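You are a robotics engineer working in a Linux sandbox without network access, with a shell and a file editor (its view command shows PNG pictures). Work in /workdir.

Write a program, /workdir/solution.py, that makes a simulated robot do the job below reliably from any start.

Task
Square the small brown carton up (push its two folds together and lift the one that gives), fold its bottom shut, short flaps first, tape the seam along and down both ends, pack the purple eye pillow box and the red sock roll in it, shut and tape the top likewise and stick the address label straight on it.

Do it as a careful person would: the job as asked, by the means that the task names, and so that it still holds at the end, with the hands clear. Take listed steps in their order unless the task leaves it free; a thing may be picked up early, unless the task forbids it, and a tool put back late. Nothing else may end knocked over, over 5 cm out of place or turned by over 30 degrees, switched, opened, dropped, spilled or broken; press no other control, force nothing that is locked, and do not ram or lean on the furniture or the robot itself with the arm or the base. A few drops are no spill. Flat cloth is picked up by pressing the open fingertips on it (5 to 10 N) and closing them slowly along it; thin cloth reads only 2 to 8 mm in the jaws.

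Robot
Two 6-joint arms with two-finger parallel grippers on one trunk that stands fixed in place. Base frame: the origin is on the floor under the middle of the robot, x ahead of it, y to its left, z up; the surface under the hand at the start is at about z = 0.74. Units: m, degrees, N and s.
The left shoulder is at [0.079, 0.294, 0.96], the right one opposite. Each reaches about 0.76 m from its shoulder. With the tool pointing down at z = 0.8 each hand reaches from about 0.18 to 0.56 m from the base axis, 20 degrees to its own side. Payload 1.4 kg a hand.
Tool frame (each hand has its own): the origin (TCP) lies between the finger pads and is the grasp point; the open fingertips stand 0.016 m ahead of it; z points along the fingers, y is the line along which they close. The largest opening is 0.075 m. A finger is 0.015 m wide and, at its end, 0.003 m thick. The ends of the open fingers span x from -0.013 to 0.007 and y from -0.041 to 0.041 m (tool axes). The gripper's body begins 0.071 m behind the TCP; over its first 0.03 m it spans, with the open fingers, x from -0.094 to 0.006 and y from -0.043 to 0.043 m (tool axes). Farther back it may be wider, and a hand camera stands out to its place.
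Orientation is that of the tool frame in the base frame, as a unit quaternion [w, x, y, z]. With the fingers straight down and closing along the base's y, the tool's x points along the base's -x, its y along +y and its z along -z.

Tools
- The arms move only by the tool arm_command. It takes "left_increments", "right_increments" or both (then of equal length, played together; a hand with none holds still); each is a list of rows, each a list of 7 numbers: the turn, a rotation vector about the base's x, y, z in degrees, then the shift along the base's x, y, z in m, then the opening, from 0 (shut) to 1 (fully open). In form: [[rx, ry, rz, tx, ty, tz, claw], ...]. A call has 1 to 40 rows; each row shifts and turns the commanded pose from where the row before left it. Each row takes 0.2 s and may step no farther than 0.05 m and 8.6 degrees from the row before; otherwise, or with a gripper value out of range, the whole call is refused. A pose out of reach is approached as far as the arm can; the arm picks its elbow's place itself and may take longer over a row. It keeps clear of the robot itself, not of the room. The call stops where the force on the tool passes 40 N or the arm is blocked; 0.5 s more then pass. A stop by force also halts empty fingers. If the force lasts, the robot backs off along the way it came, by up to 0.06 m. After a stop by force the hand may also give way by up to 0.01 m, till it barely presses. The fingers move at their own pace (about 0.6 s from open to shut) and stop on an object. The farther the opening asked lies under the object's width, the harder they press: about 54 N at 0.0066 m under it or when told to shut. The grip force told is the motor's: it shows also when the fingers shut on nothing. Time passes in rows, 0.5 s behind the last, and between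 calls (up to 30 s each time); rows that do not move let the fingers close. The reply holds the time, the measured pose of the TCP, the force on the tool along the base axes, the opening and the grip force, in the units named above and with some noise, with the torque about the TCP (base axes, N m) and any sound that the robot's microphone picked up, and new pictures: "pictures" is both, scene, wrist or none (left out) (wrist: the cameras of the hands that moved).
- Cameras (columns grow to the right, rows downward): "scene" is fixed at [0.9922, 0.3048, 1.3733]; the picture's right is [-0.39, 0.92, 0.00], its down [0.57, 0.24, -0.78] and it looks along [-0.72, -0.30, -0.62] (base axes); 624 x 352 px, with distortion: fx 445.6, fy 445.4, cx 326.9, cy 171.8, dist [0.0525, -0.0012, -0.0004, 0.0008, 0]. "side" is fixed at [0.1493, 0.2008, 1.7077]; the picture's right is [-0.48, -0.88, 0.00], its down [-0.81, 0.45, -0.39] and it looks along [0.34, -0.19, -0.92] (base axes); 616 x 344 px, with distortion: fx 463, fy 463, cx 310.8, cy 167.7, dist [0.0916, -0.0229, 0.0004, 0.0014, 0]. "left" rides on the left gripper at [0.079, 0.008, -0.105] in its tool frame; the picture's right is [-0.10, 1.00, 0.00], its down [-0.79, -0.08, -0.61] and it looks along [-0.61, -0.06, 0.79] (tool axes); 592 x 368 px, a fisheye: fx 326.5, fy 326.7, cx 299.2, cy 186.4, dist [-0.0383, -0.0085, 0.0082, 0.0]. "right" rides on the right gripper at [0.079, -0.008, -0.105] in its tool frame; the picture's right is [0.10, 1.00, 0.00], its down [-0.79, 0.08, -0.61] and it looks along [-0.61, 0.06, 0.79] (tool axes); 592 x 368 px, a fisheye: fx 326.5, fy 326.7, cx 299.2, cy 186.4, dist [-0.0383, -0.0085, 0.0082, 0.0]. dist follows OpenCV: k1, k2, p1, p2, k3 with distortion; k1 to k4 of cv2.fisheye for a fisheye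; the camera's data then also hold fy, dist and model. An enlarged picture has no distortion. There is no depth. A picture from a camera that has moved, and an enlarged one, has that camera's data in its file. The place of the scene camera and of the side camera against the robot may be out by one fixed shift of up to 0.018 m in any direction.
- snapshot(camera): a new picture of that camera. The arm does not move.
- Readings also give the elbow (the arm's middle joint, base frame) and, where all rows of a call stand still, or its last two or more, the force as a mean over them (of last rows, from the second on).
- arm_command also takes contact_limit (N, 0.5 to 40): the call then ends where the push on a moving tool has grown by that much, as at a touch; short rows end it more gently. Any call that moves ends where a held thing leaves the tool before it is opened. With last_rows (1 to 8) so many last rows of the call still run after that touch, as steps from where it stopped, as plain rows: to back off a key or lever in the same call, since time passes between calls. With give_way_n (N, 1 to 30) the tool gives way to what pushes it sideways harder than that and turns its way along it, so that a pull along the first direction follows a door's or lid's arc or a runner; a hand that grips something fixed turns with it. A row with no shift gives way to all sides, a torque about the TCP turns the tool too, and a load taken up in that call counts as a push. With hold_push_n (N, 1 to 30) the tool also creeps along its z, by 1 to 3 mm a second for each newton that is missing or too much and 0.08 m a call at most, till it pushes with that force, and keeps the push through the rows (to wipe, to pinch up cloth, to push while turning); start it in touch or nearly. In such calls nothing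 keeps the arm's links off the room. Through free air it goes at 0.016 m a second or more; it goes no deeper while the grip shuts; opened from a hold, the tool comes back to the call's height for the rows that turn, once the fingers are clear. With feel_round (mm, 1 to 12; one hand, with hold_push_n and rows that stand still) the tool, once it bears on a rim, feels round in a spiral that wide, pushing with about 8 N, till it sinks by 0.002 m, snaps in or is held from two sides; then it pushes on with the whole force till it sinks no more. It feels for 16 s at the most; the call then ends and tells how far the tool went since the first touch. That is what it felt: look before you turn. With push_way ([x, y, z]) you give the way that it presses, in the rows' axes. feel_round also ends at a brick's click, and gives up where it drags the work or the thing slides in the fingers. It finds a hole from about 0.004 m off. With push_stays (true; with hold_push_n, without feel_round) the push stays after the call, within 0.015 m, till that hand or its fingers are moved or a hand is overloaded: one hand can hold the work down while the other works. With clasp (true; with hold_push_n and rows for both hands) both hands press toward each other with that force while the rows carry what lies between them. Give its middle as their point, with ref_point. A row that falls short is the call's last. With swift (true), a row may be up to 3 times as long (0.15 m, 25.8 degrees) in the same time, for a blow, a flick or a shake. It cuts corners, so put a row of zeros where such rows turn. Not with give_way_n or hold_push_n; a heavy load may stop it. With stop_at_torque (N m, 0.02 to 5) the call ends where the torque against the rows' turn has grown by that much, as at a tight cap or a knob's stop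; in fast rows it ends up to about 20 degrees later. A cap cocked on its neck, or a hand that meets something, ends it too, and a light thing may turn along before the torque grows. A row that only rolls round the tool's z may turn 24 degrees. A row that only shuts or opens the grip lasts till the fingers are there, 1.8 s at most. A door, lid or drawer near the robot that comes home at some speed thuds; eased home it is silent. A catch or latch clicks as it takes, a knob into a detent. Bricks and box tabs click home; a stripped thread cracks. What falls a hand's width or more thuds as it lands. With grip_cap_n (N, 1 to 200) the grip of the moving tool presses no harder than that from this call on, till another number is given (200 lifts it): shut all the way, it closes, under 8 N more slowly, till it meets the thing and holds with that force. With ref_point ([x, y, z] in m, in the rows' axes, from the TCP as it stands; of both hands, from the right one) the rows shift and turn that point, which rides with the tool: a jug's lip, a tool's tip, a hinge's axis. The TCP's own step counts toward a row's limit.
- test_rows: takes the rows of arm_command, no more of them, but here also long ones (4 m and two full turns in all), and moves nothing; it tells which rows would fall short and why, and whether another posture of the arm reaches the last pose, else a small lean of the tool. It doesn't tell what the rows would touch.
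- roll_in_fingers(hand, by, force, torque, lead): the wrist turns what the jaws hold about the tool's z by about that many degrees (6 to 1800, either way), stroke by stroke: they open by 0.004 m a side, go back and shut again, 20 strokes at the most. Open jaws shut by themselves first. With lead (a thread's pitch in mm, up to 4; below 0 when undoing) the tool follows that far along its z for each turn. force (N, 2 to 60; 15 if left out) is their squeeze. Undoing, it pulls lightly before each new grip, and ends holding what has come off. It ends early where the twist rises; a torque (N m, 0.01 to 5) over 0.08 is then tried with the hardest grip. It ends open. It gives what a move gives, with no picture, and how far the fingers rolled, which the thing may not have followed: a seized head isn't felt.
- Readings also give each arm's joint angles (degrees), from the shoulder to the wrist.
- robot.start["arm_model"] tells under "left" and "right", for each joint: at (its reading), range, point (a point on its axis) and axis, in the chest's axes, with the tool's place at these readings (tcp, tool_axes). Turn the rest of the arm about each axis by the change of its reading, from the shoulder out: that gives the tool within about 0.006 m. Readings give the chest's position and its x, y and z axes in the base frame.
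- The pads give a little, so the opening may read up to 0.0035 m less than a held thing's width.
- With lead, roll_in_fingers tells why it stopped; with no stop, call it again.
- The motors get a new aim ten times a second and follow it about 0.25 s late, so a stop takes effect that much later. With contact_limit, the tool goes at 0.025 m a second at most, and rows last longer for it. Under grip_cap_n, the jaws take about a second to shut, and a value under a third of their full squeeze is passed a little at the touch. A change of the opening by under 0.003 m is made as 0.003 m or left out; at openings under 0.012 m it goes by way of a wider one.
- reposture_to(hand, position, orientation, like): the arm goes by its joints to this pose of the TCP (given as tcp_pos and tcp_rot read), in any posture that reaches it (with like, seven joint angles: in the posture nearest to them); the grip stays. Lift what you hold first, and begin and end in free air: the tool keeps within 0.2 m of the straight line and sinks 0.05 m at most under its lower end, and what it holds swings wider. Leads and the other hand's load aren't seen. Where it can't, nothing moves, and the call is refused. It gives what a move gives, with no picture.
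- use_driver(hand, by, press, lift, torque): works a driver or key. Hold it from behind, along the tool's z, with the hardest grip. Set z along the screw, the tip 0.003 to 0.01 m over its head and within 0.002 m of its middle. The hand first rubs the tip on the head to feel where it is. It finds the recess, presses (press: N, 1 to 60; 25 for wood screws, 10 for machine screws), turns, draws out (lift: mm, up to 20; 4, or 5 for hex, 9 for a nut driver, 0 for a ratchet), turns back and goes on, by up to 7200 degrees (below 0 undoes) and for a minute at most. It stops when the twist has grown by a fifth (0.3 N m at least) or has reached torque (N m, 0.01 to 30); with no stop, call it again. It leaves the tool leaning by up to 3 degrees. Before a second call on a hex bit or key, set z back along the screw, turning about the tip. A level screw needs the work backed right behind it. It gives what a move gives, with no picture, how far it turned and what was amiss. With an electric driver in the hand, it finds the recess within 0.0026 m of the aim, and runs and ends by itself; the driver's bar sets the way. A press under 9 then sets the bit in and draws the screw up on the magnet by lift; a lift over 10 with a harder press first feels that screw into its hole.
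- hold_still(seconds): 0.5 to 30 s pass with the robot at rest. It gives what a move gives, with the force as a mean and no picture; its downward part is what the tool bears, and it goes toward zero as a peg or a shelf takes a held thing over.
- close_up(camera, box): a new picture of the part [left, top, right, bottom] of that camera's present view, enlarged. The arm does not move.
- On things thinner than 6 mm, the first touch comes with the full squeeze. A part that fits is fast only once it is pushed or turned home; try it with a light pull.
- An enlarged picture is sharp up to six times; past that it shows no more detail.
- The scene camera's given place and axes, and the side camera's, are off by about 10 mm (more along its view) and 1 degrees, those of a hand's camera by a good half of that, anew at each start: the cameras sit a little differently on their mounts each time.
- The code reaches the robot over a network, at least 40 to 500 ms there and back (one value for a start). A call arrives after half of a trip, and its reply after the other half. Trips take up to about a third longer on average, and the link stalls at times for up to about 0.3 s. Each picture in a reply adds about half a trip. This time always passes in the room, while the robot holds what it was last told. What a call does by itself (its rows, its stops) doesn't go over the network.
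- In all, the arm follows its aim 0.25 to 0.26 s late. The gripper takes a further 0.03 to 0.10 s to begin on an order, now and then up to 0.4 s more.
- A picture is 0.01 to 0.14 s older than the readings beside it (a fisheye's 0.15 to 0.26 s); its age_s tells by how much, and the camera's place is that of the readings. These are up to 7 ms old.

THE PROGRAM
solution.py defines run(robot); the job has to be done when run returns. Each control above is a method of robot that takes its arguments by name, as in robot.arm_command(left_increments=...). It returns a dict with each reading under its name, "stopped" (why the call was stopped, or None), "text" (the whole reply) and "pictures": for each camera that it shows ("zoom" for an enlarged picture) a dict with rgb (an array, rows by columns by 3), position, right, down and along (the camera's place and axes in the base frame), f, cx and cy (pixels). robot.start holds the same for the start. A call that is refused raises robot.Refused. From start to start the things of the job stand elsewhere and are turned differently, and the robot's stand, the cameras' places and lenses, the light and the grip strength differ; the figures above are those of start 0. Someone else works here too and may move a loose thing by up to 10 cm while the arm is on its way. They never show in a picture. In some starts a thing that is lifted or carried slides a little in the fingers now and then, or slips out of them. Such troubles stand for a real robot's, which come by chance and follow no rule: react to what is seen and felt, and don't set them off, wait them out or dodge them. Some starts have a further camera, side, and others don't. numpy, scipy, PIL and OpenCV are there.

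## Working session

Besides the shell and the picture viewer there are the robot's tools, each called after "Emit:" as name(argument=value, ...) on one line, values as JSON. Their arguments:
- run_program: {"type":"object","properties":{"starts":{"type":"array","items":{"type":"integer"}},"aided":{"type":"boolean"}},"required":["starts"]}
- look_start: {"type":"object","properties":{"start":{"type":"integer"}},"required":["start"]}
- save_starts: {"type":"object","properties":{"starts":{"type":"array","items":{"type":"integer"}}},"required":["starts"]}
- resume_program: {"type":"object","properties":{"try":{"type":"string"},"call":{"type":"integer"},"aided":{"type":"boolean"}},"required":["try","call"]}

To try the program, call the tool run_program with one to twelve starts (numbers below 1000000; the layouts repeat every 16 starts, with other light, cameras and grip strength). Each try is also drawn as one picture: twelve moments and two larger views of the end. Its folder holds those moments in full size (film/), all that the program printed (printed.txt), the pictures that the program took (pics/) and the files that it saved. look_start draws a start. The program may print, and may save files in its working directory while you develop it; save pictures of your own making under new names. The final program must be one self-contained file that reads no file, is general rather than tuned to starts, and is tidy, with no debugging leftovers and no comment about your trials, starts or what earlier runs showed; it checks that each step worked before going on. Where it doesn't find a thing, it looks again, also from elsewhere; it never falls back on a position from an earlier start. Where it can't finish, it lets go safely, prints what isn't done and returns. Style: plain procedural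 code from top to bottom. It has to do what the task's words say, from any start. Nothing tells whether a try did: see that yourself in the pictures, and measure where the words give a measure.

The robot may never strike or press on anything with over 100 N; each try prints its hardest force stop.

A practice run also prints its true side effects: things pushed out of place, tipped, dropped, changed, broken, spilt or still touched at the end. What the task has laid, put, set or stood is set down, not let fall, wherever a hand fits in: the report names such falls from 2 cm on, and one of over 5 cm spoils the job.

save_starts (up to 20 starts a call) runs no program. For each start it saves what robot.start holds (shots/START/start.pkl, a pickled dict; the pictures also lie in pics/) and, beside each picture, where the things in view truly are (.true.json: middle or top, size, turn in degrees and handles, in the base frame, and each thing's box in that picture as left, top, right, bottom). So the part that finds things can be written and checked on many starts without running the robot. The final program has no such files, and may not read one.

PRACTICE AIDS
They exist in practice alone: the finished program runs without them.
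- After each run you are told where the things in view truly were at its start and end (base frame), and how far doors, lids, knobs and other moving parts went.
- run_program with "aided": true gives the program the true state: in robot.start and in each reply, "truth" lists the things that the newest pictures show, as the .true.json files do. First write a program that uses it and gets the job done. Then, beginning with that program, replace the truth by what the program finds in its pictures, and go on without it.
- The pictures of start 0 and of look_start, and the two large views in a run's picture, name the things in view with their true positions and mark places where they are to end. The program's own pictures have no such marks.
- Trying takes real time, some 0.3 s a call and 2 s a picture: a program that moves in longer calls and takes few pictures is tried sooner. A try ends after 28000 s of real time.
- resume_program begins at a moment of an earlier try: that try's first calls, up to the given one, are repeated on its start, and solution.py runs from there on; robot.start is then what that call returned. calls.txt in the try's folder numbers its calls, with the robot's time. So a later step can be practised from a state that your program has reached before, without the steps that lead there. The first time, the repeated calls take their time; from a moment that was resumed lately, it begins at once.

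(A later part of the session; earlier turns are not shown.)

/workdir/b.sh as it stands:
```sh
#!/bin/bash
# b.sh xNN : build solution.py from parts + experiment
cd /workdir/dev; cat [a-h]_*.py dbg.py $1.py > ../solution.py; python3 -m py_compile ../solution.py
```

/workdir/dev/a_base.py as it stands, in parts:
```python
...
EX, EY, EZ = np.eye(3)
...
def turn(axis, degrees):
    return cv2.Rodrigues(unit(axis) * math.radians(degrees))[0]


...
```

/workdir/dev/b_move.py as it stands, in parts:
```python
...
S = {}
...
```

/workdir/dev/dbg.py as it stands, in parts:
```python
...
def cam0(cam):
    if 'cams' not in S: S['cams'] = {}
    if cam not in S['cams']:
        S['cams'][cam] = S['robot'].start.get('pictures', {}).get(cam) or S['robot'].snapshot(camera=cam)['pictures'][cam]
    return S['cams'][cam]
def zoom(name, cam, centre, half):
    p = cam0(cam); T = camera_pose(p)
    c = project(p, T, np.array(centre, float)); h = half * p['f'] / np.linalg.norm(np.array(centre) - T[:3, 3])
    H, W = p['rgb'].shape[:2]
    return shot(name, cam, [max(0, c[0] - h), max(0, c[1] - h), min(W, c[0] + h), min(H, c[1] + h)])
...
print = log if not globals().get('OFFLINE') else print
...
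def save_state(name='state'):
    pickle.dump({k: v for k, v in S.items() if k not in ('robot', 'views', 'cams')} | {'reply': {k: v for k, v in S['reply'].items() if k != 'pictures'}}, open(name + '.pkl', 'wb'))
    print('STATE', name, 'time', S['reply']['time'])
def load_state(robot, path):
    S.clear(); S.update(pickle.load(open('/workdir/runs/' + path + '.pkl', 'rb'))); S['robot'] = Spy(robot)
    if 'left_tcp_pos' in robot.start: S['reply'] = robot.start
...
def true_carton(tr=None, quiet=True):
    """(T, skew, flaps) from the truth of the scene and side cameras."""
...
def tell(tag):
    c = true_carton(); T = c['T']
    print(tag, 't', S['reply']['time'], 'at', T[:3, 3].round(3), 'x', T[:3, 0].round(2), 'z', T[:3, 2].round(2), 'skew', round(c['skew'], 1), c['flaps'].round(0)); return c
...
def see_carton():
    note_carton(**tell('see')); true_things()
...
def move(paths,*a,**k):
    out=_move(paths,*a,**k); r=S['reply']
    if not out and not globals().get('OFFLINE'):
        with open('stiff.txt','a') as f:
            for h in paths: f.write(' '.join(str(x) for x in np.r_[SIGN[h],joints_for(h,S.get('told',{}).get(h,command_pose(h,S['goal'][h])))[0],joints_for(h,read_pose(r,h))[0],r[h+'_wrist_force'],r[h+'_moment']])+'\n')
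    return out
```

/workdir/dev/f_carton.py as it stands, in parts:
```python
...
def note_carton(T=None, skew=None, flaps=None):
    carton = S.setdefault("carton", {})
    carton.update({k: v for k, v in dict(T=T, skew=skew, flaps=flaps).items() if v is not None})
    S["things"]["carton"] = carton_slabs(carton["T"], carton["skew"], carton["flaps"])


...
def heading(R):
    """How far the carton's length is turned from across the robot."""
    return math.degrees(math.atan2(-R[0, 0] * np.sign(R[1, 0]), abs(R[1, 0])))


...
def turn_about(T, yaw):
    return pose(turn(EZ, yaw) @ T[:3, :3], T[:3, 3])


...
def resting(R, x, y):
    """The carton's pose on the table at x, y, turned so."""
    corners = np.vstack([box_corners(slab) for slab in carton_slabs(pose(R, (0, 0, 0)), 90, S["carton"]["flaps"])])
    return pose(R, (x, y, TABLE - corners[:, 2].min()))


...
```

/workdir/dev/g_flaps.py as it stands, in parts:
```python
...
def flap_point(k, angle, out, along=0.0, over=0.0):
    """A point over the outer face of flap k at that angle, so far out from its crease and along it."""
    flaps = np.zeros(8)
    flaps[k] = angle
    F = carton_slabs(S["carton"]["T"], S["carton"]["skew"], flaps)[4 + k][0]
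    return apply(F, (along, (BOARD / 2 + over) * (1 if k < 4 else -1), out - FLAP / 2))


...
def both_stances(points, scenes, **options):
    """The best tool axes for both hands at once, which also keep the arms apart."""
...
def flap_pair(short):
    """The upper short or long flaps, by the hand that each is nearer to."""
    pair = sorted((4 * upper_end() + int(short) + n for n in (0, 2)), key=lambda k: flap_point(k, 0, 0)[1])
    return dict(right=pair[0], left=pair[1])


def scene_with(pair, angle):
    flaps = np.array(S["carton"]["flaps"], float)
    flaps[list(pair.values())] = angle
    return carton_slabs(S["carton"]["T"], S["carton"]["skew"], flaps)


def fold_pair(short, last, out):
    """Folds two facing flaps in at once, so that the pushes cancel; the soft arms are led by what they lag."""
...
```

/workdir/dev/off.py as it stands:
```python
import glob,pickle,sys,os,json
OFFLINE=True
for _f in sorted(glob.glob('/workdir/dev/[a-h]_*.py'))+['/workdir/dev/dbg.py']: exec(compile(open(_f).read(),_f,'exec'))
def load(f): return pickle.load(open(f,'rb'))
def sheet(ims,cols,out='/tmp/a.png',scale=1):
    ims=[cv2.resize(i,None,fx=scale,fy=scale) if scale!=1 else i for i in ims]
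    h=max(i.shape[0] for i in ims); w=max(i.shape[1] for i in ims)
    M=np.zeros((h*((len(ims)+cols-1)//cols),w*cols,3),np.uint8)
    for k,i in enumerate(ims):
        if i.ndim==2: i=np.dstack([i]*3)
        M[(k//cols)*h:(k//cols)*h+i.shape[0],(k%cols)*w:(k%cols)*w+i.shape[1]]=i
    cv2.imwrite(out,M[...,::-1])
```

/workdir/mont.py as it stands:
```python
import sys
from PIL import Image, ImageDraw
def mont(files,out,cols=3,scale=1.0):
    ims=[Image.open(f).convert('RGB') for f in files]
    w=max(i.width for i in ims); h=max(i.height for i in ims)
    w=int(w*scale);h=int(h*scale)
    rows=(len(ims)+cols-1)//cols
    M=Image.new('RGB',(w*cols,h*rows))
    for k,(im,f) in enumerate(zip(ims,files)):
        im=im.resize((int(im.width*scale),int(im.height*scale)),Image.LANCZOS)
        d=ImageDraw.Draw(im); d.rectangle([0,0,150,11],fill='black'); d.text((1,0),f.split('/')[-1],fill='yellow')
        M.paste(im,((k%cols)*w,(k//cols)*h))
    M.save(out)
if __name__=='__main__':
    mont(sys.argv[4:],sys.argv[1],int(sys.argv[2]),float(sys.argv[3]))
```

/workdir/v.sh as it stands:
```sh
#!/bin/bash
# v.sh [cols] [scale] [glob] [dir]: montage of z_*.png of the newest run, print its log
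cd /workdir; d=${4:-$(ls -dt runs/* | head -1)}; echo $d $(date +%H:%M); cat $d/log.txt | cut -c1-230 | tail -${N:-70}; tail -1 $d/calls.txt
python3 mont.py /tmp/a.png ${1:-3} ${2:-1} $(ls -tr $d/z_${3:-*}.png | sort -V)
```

```bash
cd /workdir; ./v.sh 2 1 2>/dev/null
```

```text
runs/040_start0 22:16
see t 206.8 at [ 0.413 -0.043  0.866] x [-0.72  0.69 -0.  ] z [ 0.  0. -1.] skew 87.6 [-1. 79. -2. 74.  1.  1.  1. -0.]
stances 1.0493739008002159 {'left': (array([-0.  , -0.71, -0.71]), array([-0.96, -0.2 ,  0.2 ])), 'right': (array([ 0.61,  0.35, -0.71]), array([-0.74,  0.56, -0.37]))}
0 [ 0.413 -0.043] 88 [-1. 79. -1. 74.  1.  1.  1. -0.] [([0.0, -0.0, 0.0], [-1.0, 1.0, -0.0]), ([-0.0, 0.0, 0.0], [1.0, -1.0, -0.0])]
6 [ 0.414 -0.043] 88 [ 2. 79.  1. 74.  1.  1.  1. -0.] [([0.0, -1.0, -4.0], [-0.0, 2.0, 4.0]), ([1.0, 0.0, -2.0], [-3.0, -0.0, 2.0])]
12 [ 0.416 -0.043] 88 [ 5. 79.  4. 74.  1.  1.  1. -0.] [([2.0, -1.0, -11.0], [-3.0, 2.0, 7.0]), ([2.0, 1.0, -4.0], [-3.0, -2.0, 2.0])]
20 [ 0.418 -0.044] 89 [11. 79.  8. 74.  1.  1.  1. -0.] [([5.0, -3.0, -21.0], [-6.0, 5.0, 10.0]), ([4.0, 2.0, -6.0], [-4.0, -3.0, 2.0])]
30 [ 0.419 -0.043] 90 [12. 79.  8. 74.  0.  1.  3. -0.] [([13.0, -6.0, -37.0], [-16.0, 10.0, 16.0]), ([12.0, 3.0, -11.0], [-16.0, -2.0, 5.0])]
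45 [ 0.424 -0.038] 90 [12. 79.  8. 74. -3.  1.  7. -0.] [([15.0, -10.0, -45.0], [-34.0, 18.0, 22.0]), ([15.0, 3.0, -16.0], [-21.0, -3.0, 5.0])]
60 [ 0.428 -0.035] 90 [ 9. 79. 11. 74. -5.  1. 10. -0.] [([15.0, -10.0, -45.0], [-53.0, 24.0, 16.0]), ([15.0, 4.0, -8.0], [-38.0, -3.0, -8.0])]
75 [ 0.429 -0.035] 90 [ 1. 78. 11. 74. -4.  1.  2. -0.] [([15.0, -10.0, -45.0], [-61.0, 27.0, 9.0]), ([15.0, 5.0, 0.0], [-42.0, -1.0, -14.0])]
90 [ 0.437 -0.031] 92 [ 1. 78.  4. 74. -9.  1.  7. -0.] [([15.0, -10.0, -42.0], [-75.0, 32.0, -3.0]), ([15.0, 5.0, 0.0], [-32.0, -2.0, -12.0])]
90 [ 0.437 -0.031] 92 [  1.  78.   4.  74. -10.   1.   8.  -0.] [([15.0, -10.0, -39.0], [-75.0, 32.0, -3.0]), ([15.0, 6.0, 0.0], [-32.0, -2.0, -12.0])]
STATE state time 235.2
held t 235.2 at [ 0.437 -0.03   0.866] x [-0.68  0.74  0.  ] z [ 0.  0. -1.] skew 91.8 [  1.  78.   4.  74. -10.   1.   8.  -0.]
off t 241.0 at [ 0.425 -0.046  0.892] x [-0.63  0.77 -0.13] z [ 0.09 -0.09 -0.99] skew 90.9 [ 2. 78.  8. 74. -1.  1.  1. -0.]
off t 241.0 at [ 0.425 -0.047  0.892] x [-0.63  0.77 -0.13] z [ 0.09 -0.09 -0.99] skew 90.9 [ 2. 78.  8. 74. -1.  1.  1. -0.]
held t 251.3 at [ 0.435 -0.032  0.865] x [-0.61  0.79 -0.  ] z [ 0. -0. -1.] skew 90.2 [  2.  78.   2.  74. -14.   1.  14.   0.]
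off t 264.2 at [ 0.421 -0.035  0.906] x [-0.73  0.68 -0.01] z [ 0.12  0.11 -0.99] skew 91.6 [ 3. 78.  1. 74. -1.  1.  0.  0.]
off t 264.2 at [ 0.421 -0.035  0.907] x [-0.73  0.68 -0.01] z [ 0.12  0.11 -0.99] skew 91.6 [ 3. 78.  1. 74. -1.  1.  0.  0.]
held t 274.6 at [ 0.442 -0.025  0.866] x [-0.66  0.76 -0.  ] z [ 0.  0. -1.] skew 87.5 [ 1. 78.  1. 74.  3.  1.  2.  0.]
off t 307.5 at [ 0.423 -0.034  0.908] x [-0.72  0.69 -0.01] z [ 0.13  0.11 -0.99] skew 91.6 [ 4. 78.  1. 74.  1.  1.  1.  0.]
off t 307.5 at [ 0.423 -0.034  0.909] x [-0.73  0.69 -0.01] z [ 0.13  0.11 -0.99] skew 91.6 [ 4. 78.  1. 74.  1.  1.  1.  0.]
held t 317.9 at [ 0.441 -0.025  0.866] x [-0.67  0.75  0.  ] z [-0.  0. -1.] skew 87.5 [ 1. 78.  1. 74.  3.  1.  3.  0.]
off t 350.8 at [ 0.421 -0.033  0.906] x [-0.73  0.69 -0.01] z [ 0.12  0.11 -0.99] skew 91.6 [ 4. 78.  0. 74.  1.  1.  1.  0.]
off t 350.8 at [ 0.421 -0.034  0.907] x [-0.72  0.69 -0.01] z [ 0.12  0.11 -0.99] skew 91.6 [ 4. 78.  0. 74.  1.  1.  1.  0.]
239 361.4 s close_up
```

View /tmp/a.png

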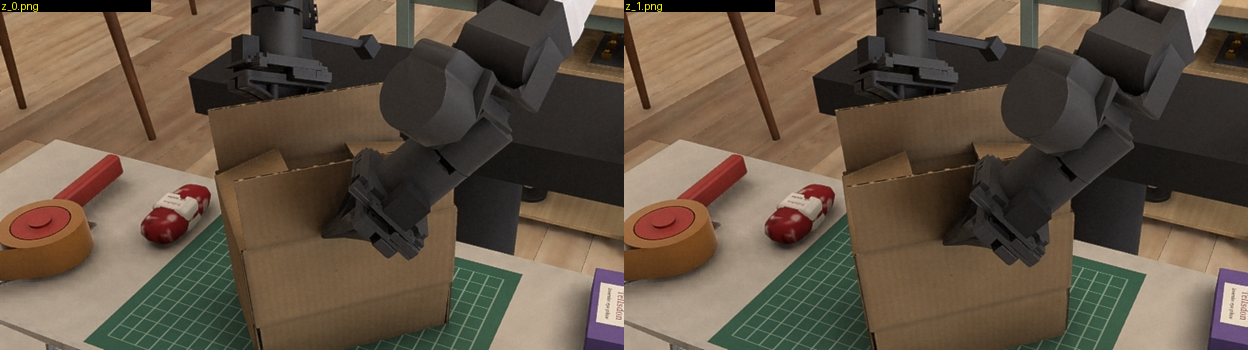

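```bash
cd /workdir
cd dev; cat > x23.py <<'E'
def run(robot):
    load_state(robot,'037_start0/state'); cam0('scene'); see_carton()
    at=fold_pair(True,135,0.06); G=dict(S['goal']); c=S['carton']['T'][:3,3]+(0,0,0.07)
    for wait in (4,6,10,20):
        robot.hold_still(seconds=wait); tell('held')
        move(at(100,0.0),step=0.02); move(at(70,0.02),step=0.02); f=tell('off')['flaps']
        if min(f[1],f[3])>92: break
        move(at(95),step=0.02); move(G,step=0.012)
    move(at(70,0.08),step=0.02); see_carton(); save_state('short')
    at=fold_pair(False,90,0.055);  zoom(0,'scene',c,0.2); G=dict(S['goal']); save_state()
    if true_carton()['flaps'][0]<60: return
    for wait in (2,10,30,30):
        robot.hold_still(seconds=wait); tell('held')
        move(at(75,0.01),step=0.02); move(at(40,0.02),step=0.02); tell('off'); robot.hold_still(seconds=5); tell('off')
        move(at(75),step=0.01); move(G,step=0.01)
    zoom(1,'scene',c,0.2)
E
cd ..; ./b.sh x23
```

```text
(no output)
```

Emit:
resume_program(try="037_start0", call=102, aided=true)

```text
start 0: the program ran to its end; ended at 308 s after 125 calls; force stops 0; side effects: mail carton front bottom is still touched; mail carton back bottom is still touched; picture: runs/041_start0/film.png
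truly, at the start (base frame, m): small brown carton middle [0.44, 0.015, 0.742], turned -90.0 degrees; purple eye pillow box middle [0.338, 0.28, 0.758], turned -84.0 degrees; small brown carton inside top [0.395, 0.015, 0.818], turned -90.0 degrees; red sock roll middle [0.37, -0.32, 0.76], turned -86.0 degrees; address label middle [0.52, 0.305, 0.815], turned -90.0 degrees; small brown carton back bottom flap middle [0.351, -0.135, 0.751], turned to 0.0 degrees (shut 90.0, open 0.0); small brown carton back wall middle [0.44, -0.135, 0.751], turned to 178.0 degrees (shut 90.0, open 0.0); small brown carton front bottom flap middle [0.351, 0.015, 0.742], turned to 0.0 degrees (shut 90.0, open 0.0); small brown carton left bottom flap middle [0.355, 0.05, 0.748], turned to 0.0 degrees (shut 90.0, open 0.0); small brown carton left wall middle [0.44, 0.05, 0.748], turned to 2.0 degrees (shut 90.0, open 0.0); label feeder middle [0.546, 0.305, 0.777], turned -90.0 degrees; small brown carton back top flap middle [0.529, -0.135, 0.751], turned to 0.0 degrees (shut 90.0, open 0.0); small brown carton right top flap middle [0.525, -0.17, 0.744], turned to -0.0 degrees (shut 90.0, open 0.0); small brown carton left top flap middle [0.525, 0.05, 0.748], turned to 0.0 degrees (shut 90.0, open 0.0); small brown carton front top flap middle [0.529, 0.015, 0.742], turned to 0.0 degrees (shut 90.0, open 0.0); red tape gun middle [0.459, -0.448, 0.769], turned 5.0 degrees
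truly, at the end (base frame, m): small brown carton middle [0.39, -0.067, 0.865], turned -48.0 degrees; purple eye pillow box middle [0.338, 0.28, 0.758], turned -84.0 degrees; small brown carton inside top [0.447, -0.015, 0.909], turned -48.0 degrees; red sock roll middle [0.37, -0.32, 0.76], turned -86.0 degrees; address label middle [0.52, 0.305, 0.815], turned -90.0 degrees; small brown carton front bottom flap middle [0.411, -0.048, 0.942], turned to 47.5 degrees (shut 90.0, open 0.0); small brown carton back bottom flap middle [0.478, 0.013, 0.93], turned to 67.4 degrees (shut 90.0, open 0.0); small brown carton right bottom flap middle [0.496, -0.07, 0.913], turned to 88.3 degrees (shut 90.0, open 0.0); small brown carton left bottom flap middle [0.397, 0.039, 0.913], turned to 88.2 degrees (shut 90.0, open 0.0); small brown carton back wall middle [0.504, 0.036, 0.864], turned to 90.2 degrees (shut 90.0, open 0.0); small brown carton right wall middle [0.522, -0.098, 0.865], turned to 89.8 degrees (shut 90.0, open 0.0); small brown carton left wall middle [0.372, 0.067, 0.865], turned to 89.8 degrees (shut 90.0, open 0.0); small brown carton front top flap middle [0.384, -0.072, 0.777], turned to -10.3 degrees (shut 90.0, open 0.0); small brown carton back top flap middle [0.496, 0.029, 0.777], turned to 14.6 degrees (shut 90.0, open 0.0); small brown carton right top flap middle [0.521, -0.099, 0.78], turned to -0.0 degrees (shut 90.0, open 0.0); small brown carton left top flap middle [0.372, 0.066, 0.78], turned to 1.3 degrees (shut 90.0, open 0.0)
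truly, parts that move: small brown carton back bottom flap turns from 90 (shut) to 0 (open) degrees: 0 at the start, -0.6 to 77.9 on the way, 67.4 at the end; small brown carton back wall turns from 90 (shut) to 0 (open) degrees: 178 at the start, 90.2 to 178 on the way, 90.2 at the end; small brown carton front bottom flap turns from 90 (shut) to 0 (open) degrees: 0 at the start, -4.3 to 61.5 on the way, 47.5 at the end; small brown carton left bottom flap turns from 90 (shut) to 0 (open) degrees: 0 at the start, 0 to 138.6 on the way, 88.2 at the end; small brown carton left wall turns from 90 (shut) to 0 (open) degrees: 2 at the start, 2 to 89.8 on the way, 89.8 at the end; small brown carton back top flap turns from 90 (shut) to 0 (open) degrees: 0 at the start, 0 to 14.6 on the way, 14.6 at the end; small brown carton right top flap turns from 90 (shut) to 0 (open) degrees: -0 at the start, -0 to -0 on the way, -0 at the end; small brown carton left top flap turns from 90 (shut) to 0 (open) degrees: 0 at the start, 0 to 1.3 on the way, 1.3 at the end
```

```bash
cd /workdir; N=40 ./v.sh 2 1 2>/dev/null
```

```text
runs/041_start0 22:20
see t 170.0 at [ 0.412 -0.04   0.866] x [-0.73  0.68 -0.  ] z [ 0. -0. -1.] skew 87.0 [ 0. -0.  0. -0.  1.  1.  2. -0.]
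stances 0.2818836361608358 {'left': (array([ 0.43, -0.25, -0.87]), array([-0.86,  0.16, -0.48])), 'right': (array([ 0.22,  0.13, -0.97]), array([-0.87,  0.48, -0.14]))}
0 [ 0.412 -0.04 ] 87 [ 0.  2.  0.  1.  1.  1.  2. -0.] [([0.0, 0.0, -0.0], [-0.0, -1.0, 0.0]), ([-2.0, -0.0, -1.0], [5.0, 0.0, 1.0])]
6 [ 0.412 -0.04 ] 87 [ 0.  5.  0.  4.  1.  1.  2. -0.] [([1.0, 0.0, -3.0], [-1.0, -1.0, 3.0]), ([-4.0, -0.0, -6.0], [4.0, 0.0, 4.0])]
12 [ 0.412 -0.04 ] 87 [ 0.  9.  0.  8.  1.  1.  2. -0.] [([2.0, 1.0, -7.0], [-2.0, -1.0, 4.0]), ([-6.0, -0.0, -12.0], [3.0, -0.0, 6.0])]
20 [ 0.413 -0.04 ] 87 [ 0. 15.  0. 11.  1.  1.  2. -0.] [([3.0, 1.0, -12.0], [-4.0, -1.0, 5.0]), ([-4.0, 0.0, -21.0], [-3.0, -1.0, 10.0])]
30 [ 0.413 -0.04 ] 87 [ 0. 26.  0. 22.  1.  1.  2. -0.] [([7.0, 1.0, -15.0], [-8.0, -0.0, 3.0]), ([-2.0, 1.0, -29.0], [-4.0, -2.0, 8.0])]
45 [ 0.413 -0.04 ] 87 [ 0. 44.  0. 45.  1.  1.  2. -0.] [([11.0, 1.0, -12.0], [-7.0, -0.0, -3.0]), ([1.0, 4.0, -28.0], [-6.0, -9.0, -1.0])]
60 [ 0.413 -0.04 ] 87 [ 0. 57. -0. 60.  1.  1.  2. -0.] [([15.0, 1.0, -11.0], [-7.0, -1.0, -1.0]), ([4.0, 6.0, -27.0], [-7.0, -6.0, -1.0])]
75 [ 0.413 -0.041] 87 [-0. 74. -1. 77.  1.  1.  2. -0.] [([13.0, 1.0, -8.0], [4.0, 0.0, -3.0]), ([8.0, 7.0, -23.0], [-7.0, -5.0, -4.0])]
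90 [ 0.413 -0.041] 87 [-0. 83. -1. 90.  1.  1.  2. -0.] [([6.0, 1.0, -14.0], [14.0, 1.0, 6.0]), ([11.0, 9.0, -20.0], [-7.0, -5.0, -3.0])]
105 [ 0.413 -0.041] 87 [ -0. 104.  -1. 100.   1.   1.   2.  -0.] [([-3.0, 1.0, -15.0], [17.0, 1.0, 1.0]), ([13.0, 10.0, -22.0], [-3.0, -3.0, 1.0])]
120 [ 0.413 -0.041] 87 [ -0. 113.  -1. 112.   1.   1.   2.  -0.] [([-7.0, 1.0, -23.0], [9.0, 1.0, 8.0]), ([15.0, 10.0, -25.0], [-4.0, -2.0, 3.0])]
135 [ 0.413 -0.041] 88 [ -4. 127.  -1. 126.   1.   1.   2.  -0.] [([-7.0, 1.0, -32.0], [0.0, 1.0, 9.0]), ([15.0, 10.0, -31.0], [-2.0, -3.0, 6.0])]
135 [ 0.413 -0.042] 88 [ -4. 137.  -1. 134.   2.   1.   1.  -0.] [([-7.0, 0.0, -30.0], [0.0, 0.0, -2.0]), ([14.0, 10.0, -29.0], [2.0, -3.0, -2.0])]
held t 202.6 at [ 0.413 -0.042  0.866] x [-0.73  0.69  0.  ] z [-0.  0. -1.] skew 87.8 [ -4. 137.  -1. 135.   2.   1.   1.  -0.]
off t 211.2 at [ 0.409 -0.045  0.866] x [-0.72  0.7   0.  ] z [ 0.  0. -1.] skew 87.7 [-1. 82. -1. 80.  2.  1.  1. -0.]
held t 215.1 at [ 0.409 -0.045  0.866] x [-0.72  0.7  -0.  ] z [ 0. -0. -1.] skew 87.4 [ -3. 138.  -1. 139.   2.   1.   1.  -0.]
off t 225.1 at [ 0.408 -0.046  0.866] x [-0.71  0.7   0.  ] z [-0. -0. -1.] skew 87.4 [-1. 83. -1. 84.  2.  1.  1. -0.]
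held t 229.1 at [ 0.407 -0.046  0.866] x [-0.71  0.7   0.  ] z [-0.  0. -1.] skew 87.3 [ -2. 138.  -1. 139.   2.   1.   1.  -0.]
off t 243.1 at [ 0.408 -0.048  0.866] x [-0.71  0.71  0.  ] z [ 0.  0. -1.] skew 87.4 [-2. 84. -1. 84.  1.  1.  1. -0.]
held t 247.1 at [ 0.408 -0.048  0.866] x [-0.71  0.7  -0.  ] z [ 0. -0. -1.] skew 87.4 [ -2. 138.  -1. 138.   2.   1.   1.  -0.]
off t 271.2 at [ 0.408 -0.049  0.866] x [-0.71  0.7   0.  ] z [ 0.  0. -1.] skew 87.4 [-2. 84. -0. 84.  1.  1.  1. -0.]
see t 277.7 at [ 0.405 -0.048  0.866] x [-0.7   0.71 -0.  ] z [ 0. -0. -1.] skew 87.4 [-2. 90. -0. 93.  1.  1.  1. -0.]
STATE short time 277.7
stances 1.1228159171242327 {'left': (array([-0.  , -0.71, -0.71]), array([-1.  ,  0.01, -0.01])), 'right': (array([ 0.61,  0.35, -0.71]), array([-0.74,  0.58, -0.35]))}
0 [ 0.405 -0.048] 87 [-1. 90. -0. 93.  1.  1.  1. -0.] [([-2.0, -0.0, -1.0], [4.0, 1.0, 1.0]), ([-1.0, -0.0, -0.0], [2.0, 0.0, 0.0])]
6 [ 0.405 -0.048] 87 [ 2. 87.  1. 84.  1.  1.  1. -0.] [([-3.0, -1.0, -5.0], [1.0, 0.0, 4.0]), ([0.0, -0.0, -3.0], [-2.0, 0.0, 3.0])]
12 [ 0.406 -0.047] 88 [ 6. 86.  4. 84.  1.  1.  1. -0.] [([-1.0, -1.0, -12.0], [-3.0, 3.0, 7.0]), ([2.0, -0.0, -4.0], [-3.0, -0.0, 2.0])]
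20 [ 0.408 -0.047] 88 [11. 85.  8. 84.  1.  1.  1. -0.] [([2.0, -3.0, -23.0], [-5.0, 5.0, 10.0]), ([5.0, -0.0, -7.0], [-6.0, -0.0, 2.0])]
30 [ 0.409 -0.047] 88 [18. 85. 13. 84.  1.  1.  1. -0.] [([6.0, -5.0, -36.0], [-10.0, 8.0, 13.0]), ([9.0, 0.0, -10.0], [-9.0, -1.0, 3.0])]
45 [ 0.409 -0.048] 89 [35. 86. 22. 84.  1.  1.  1. -0.] [([15.0, -10.0, -45.0], [-17.0, 17.0, 14.0]), ([15.0, -0.0, -9.0], [-14.0, 1.0, -0.0])]
60 [ 0.411 -0.047] 90 [57. 88. 61. 88. -0.  1.  2. -0.] [([15.0, -10.0, -43.0], [-9.0, 18.0, -2.0]), ([15.0, -0.0, -5.0], [-11.0, 1.0, -5.0])]
75 [ 0.434 -0.027] 90 [47. 88. 66. 88. -2.  1.  2. -0.] [([15.0, -10.0, -40.0], [-0.0, 12.0, -2.0]), ([12.0, -0.0, -6.0], [6.0, 0.0, 1.0])]
90 [ 0.441 -0.02 ] 90 [47. 88. 67. 88. -5.  1.  9. -0.] [([11.0, -10.0, -45.0], [8.0, 6.0, 7.0]), ([2.0, -0.0, -31.0], [21.0, -1.0, 24.0])]
90 [ 0.446 -0.015] 90 [ 48.  88.  67.  88. -10.   1.  15.  -0.] [([10.0, -10.0, -45.0], [1.0, 8.0, 6.0]), ([-12.0, 0.0, -45.0], [28.0, -1.0, 22.0])]
STATE state time 306.8
227 308.3 s snapshot
```

View /tmp/a.png

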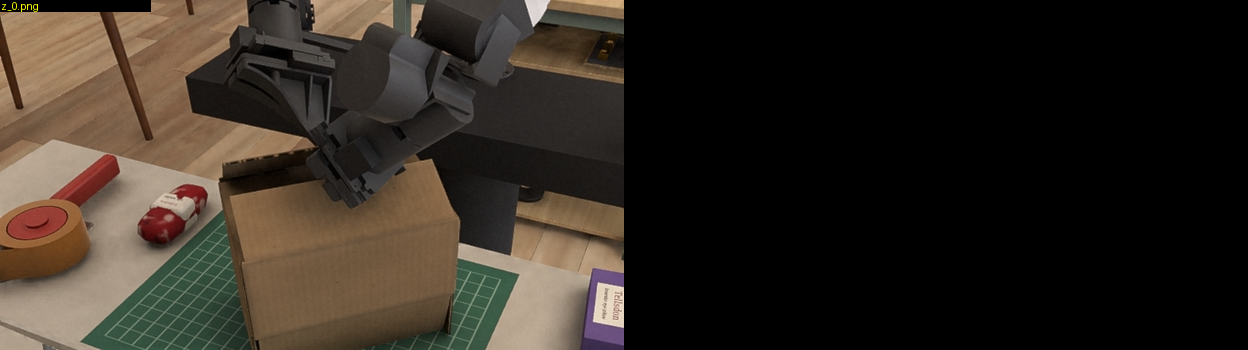

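```bash
cd /workdir
cd dev; cat > t17.py <<'E'
from off import *
S.update(load('/workdir/runs/037_start0/state.pkl'))
T0=S['carton']['T']; S['claw'].update(left=0,right=0)
for yaw in (0,20,45):
  for x,y in ((0.42,-0.03),(0.47,0.03)):
    note_carton(resting(turn(EZ,yaw)@turn_about(T0,-heading(T0))[:3,:3].round(),x,y),90,np.zeros(8))
    for short,last,out in ((1,152,0.05),(0,90,0.05)):
        pair=flap_pair(short); angles=np.linspace(0,last,4); print(yaw,x,y,short,end=' ')
        try: R = both_stances({h: [flap_point(k, a, out, over=0.004) for a in angles] for h, k in pair.items()}, [scene_with(pair, a) for a in angles],leans=(0,10,20,30,45))
        except Trouble as e: print(e)
E
python3 t17.py
```

```text
0 0.42 -0.03 1 the hands cannot reach the flaps
0 0.42 -0.03 0 the hands cannot reach the flaps
0 0.47 0.03 1 the hands cannot reach the flaps
0 0.47 0.03 0 the hands cannot reach the flaps
20 0.42 -0.03 1 the hands cannot reach the flaps
20 0.42 -0.03 0 stances 0.6050827959240858 {'left': (array([-0.  , -0.71, -0.71]), array([-0.94, -0.24,  0.24])), 'right': (array([ 0.61,  0.35, -0.71]), array([ 0.39, -0.91, -0.12]))}
20 0.47 0.03 1 the hands cannot reach the flaps
20 0.47 0.03 0 the hands cannot reach the flaps
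45 0.42 -0.03 1 the hands cannot reach the flaps
45 0.42 -0.03 0 stances 1.0614558247855836 {'left': (array([-0.  , -0.71, -0.71]), array([-0.97, -0.18,  0.18])), 'right': (array([ 0.61,  0.35, -0.71]), array([-0.64,  0.75, -0.18]))}
45 0.47 0.03 1 the hands cannot reach the flaps
45 0.47 0.03 0 stances 0.6658586126402348 {'left': (array([ 0.35, -0.61, -0.71]), array([-0.87, -0.5 ,  0.  ])), 'right': (array([ 0.61,  0.35, -0.71]), array([-0.64,  0.75, -0.18]))}
```

```bash
cd /workdir && ls dev runs | head -120
```

```text
dev:
a_base.py
b_move.py
c_cam.py
d_fit.py
dbg.py
e_cal.py
f_carton.py
g_flaps.py
kin.py
off.py
t1.py
t10.py
t11.py
t12.py
t13.py
t14.py
t15.py
t16.py
t17.py
t2.py
t3.py
t4.py
t5.py
t6.py
t7.py
t8.py
t9.py
t_grid.py
t_kin.py
x01.py
x02.py
x03.py
x04.py
x05.py
x06.py
x07.py
x08.py
x09.py
x10.py
x11.py
x12.py
x13.py
x14.py
x15.py
x16.py
x17.py
x18.py
x19.py
x20.py
x21.py
x22.py
x23.py

runs:
002_start4
003_start0
004_start0
005_start0
006_start0
006_start16
006_start6
007_start0
008_start0
009_start0
010_start0
011_start0
012_start0
013_start0
014_start0
015_start0
016_start0
017_start0
018_start0
019_start0
020_start0
021_start0
022_start0
023_start0
024_start0
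025_start0
026_start16
026_start2
026_start6
027_start0
028_start0
029_start0
030_start0
031_start0
032_start0
033_start0
034_start0
035_start0
036_start0
037_start0
038_start0
039_start0
040_start0
041_start0
```

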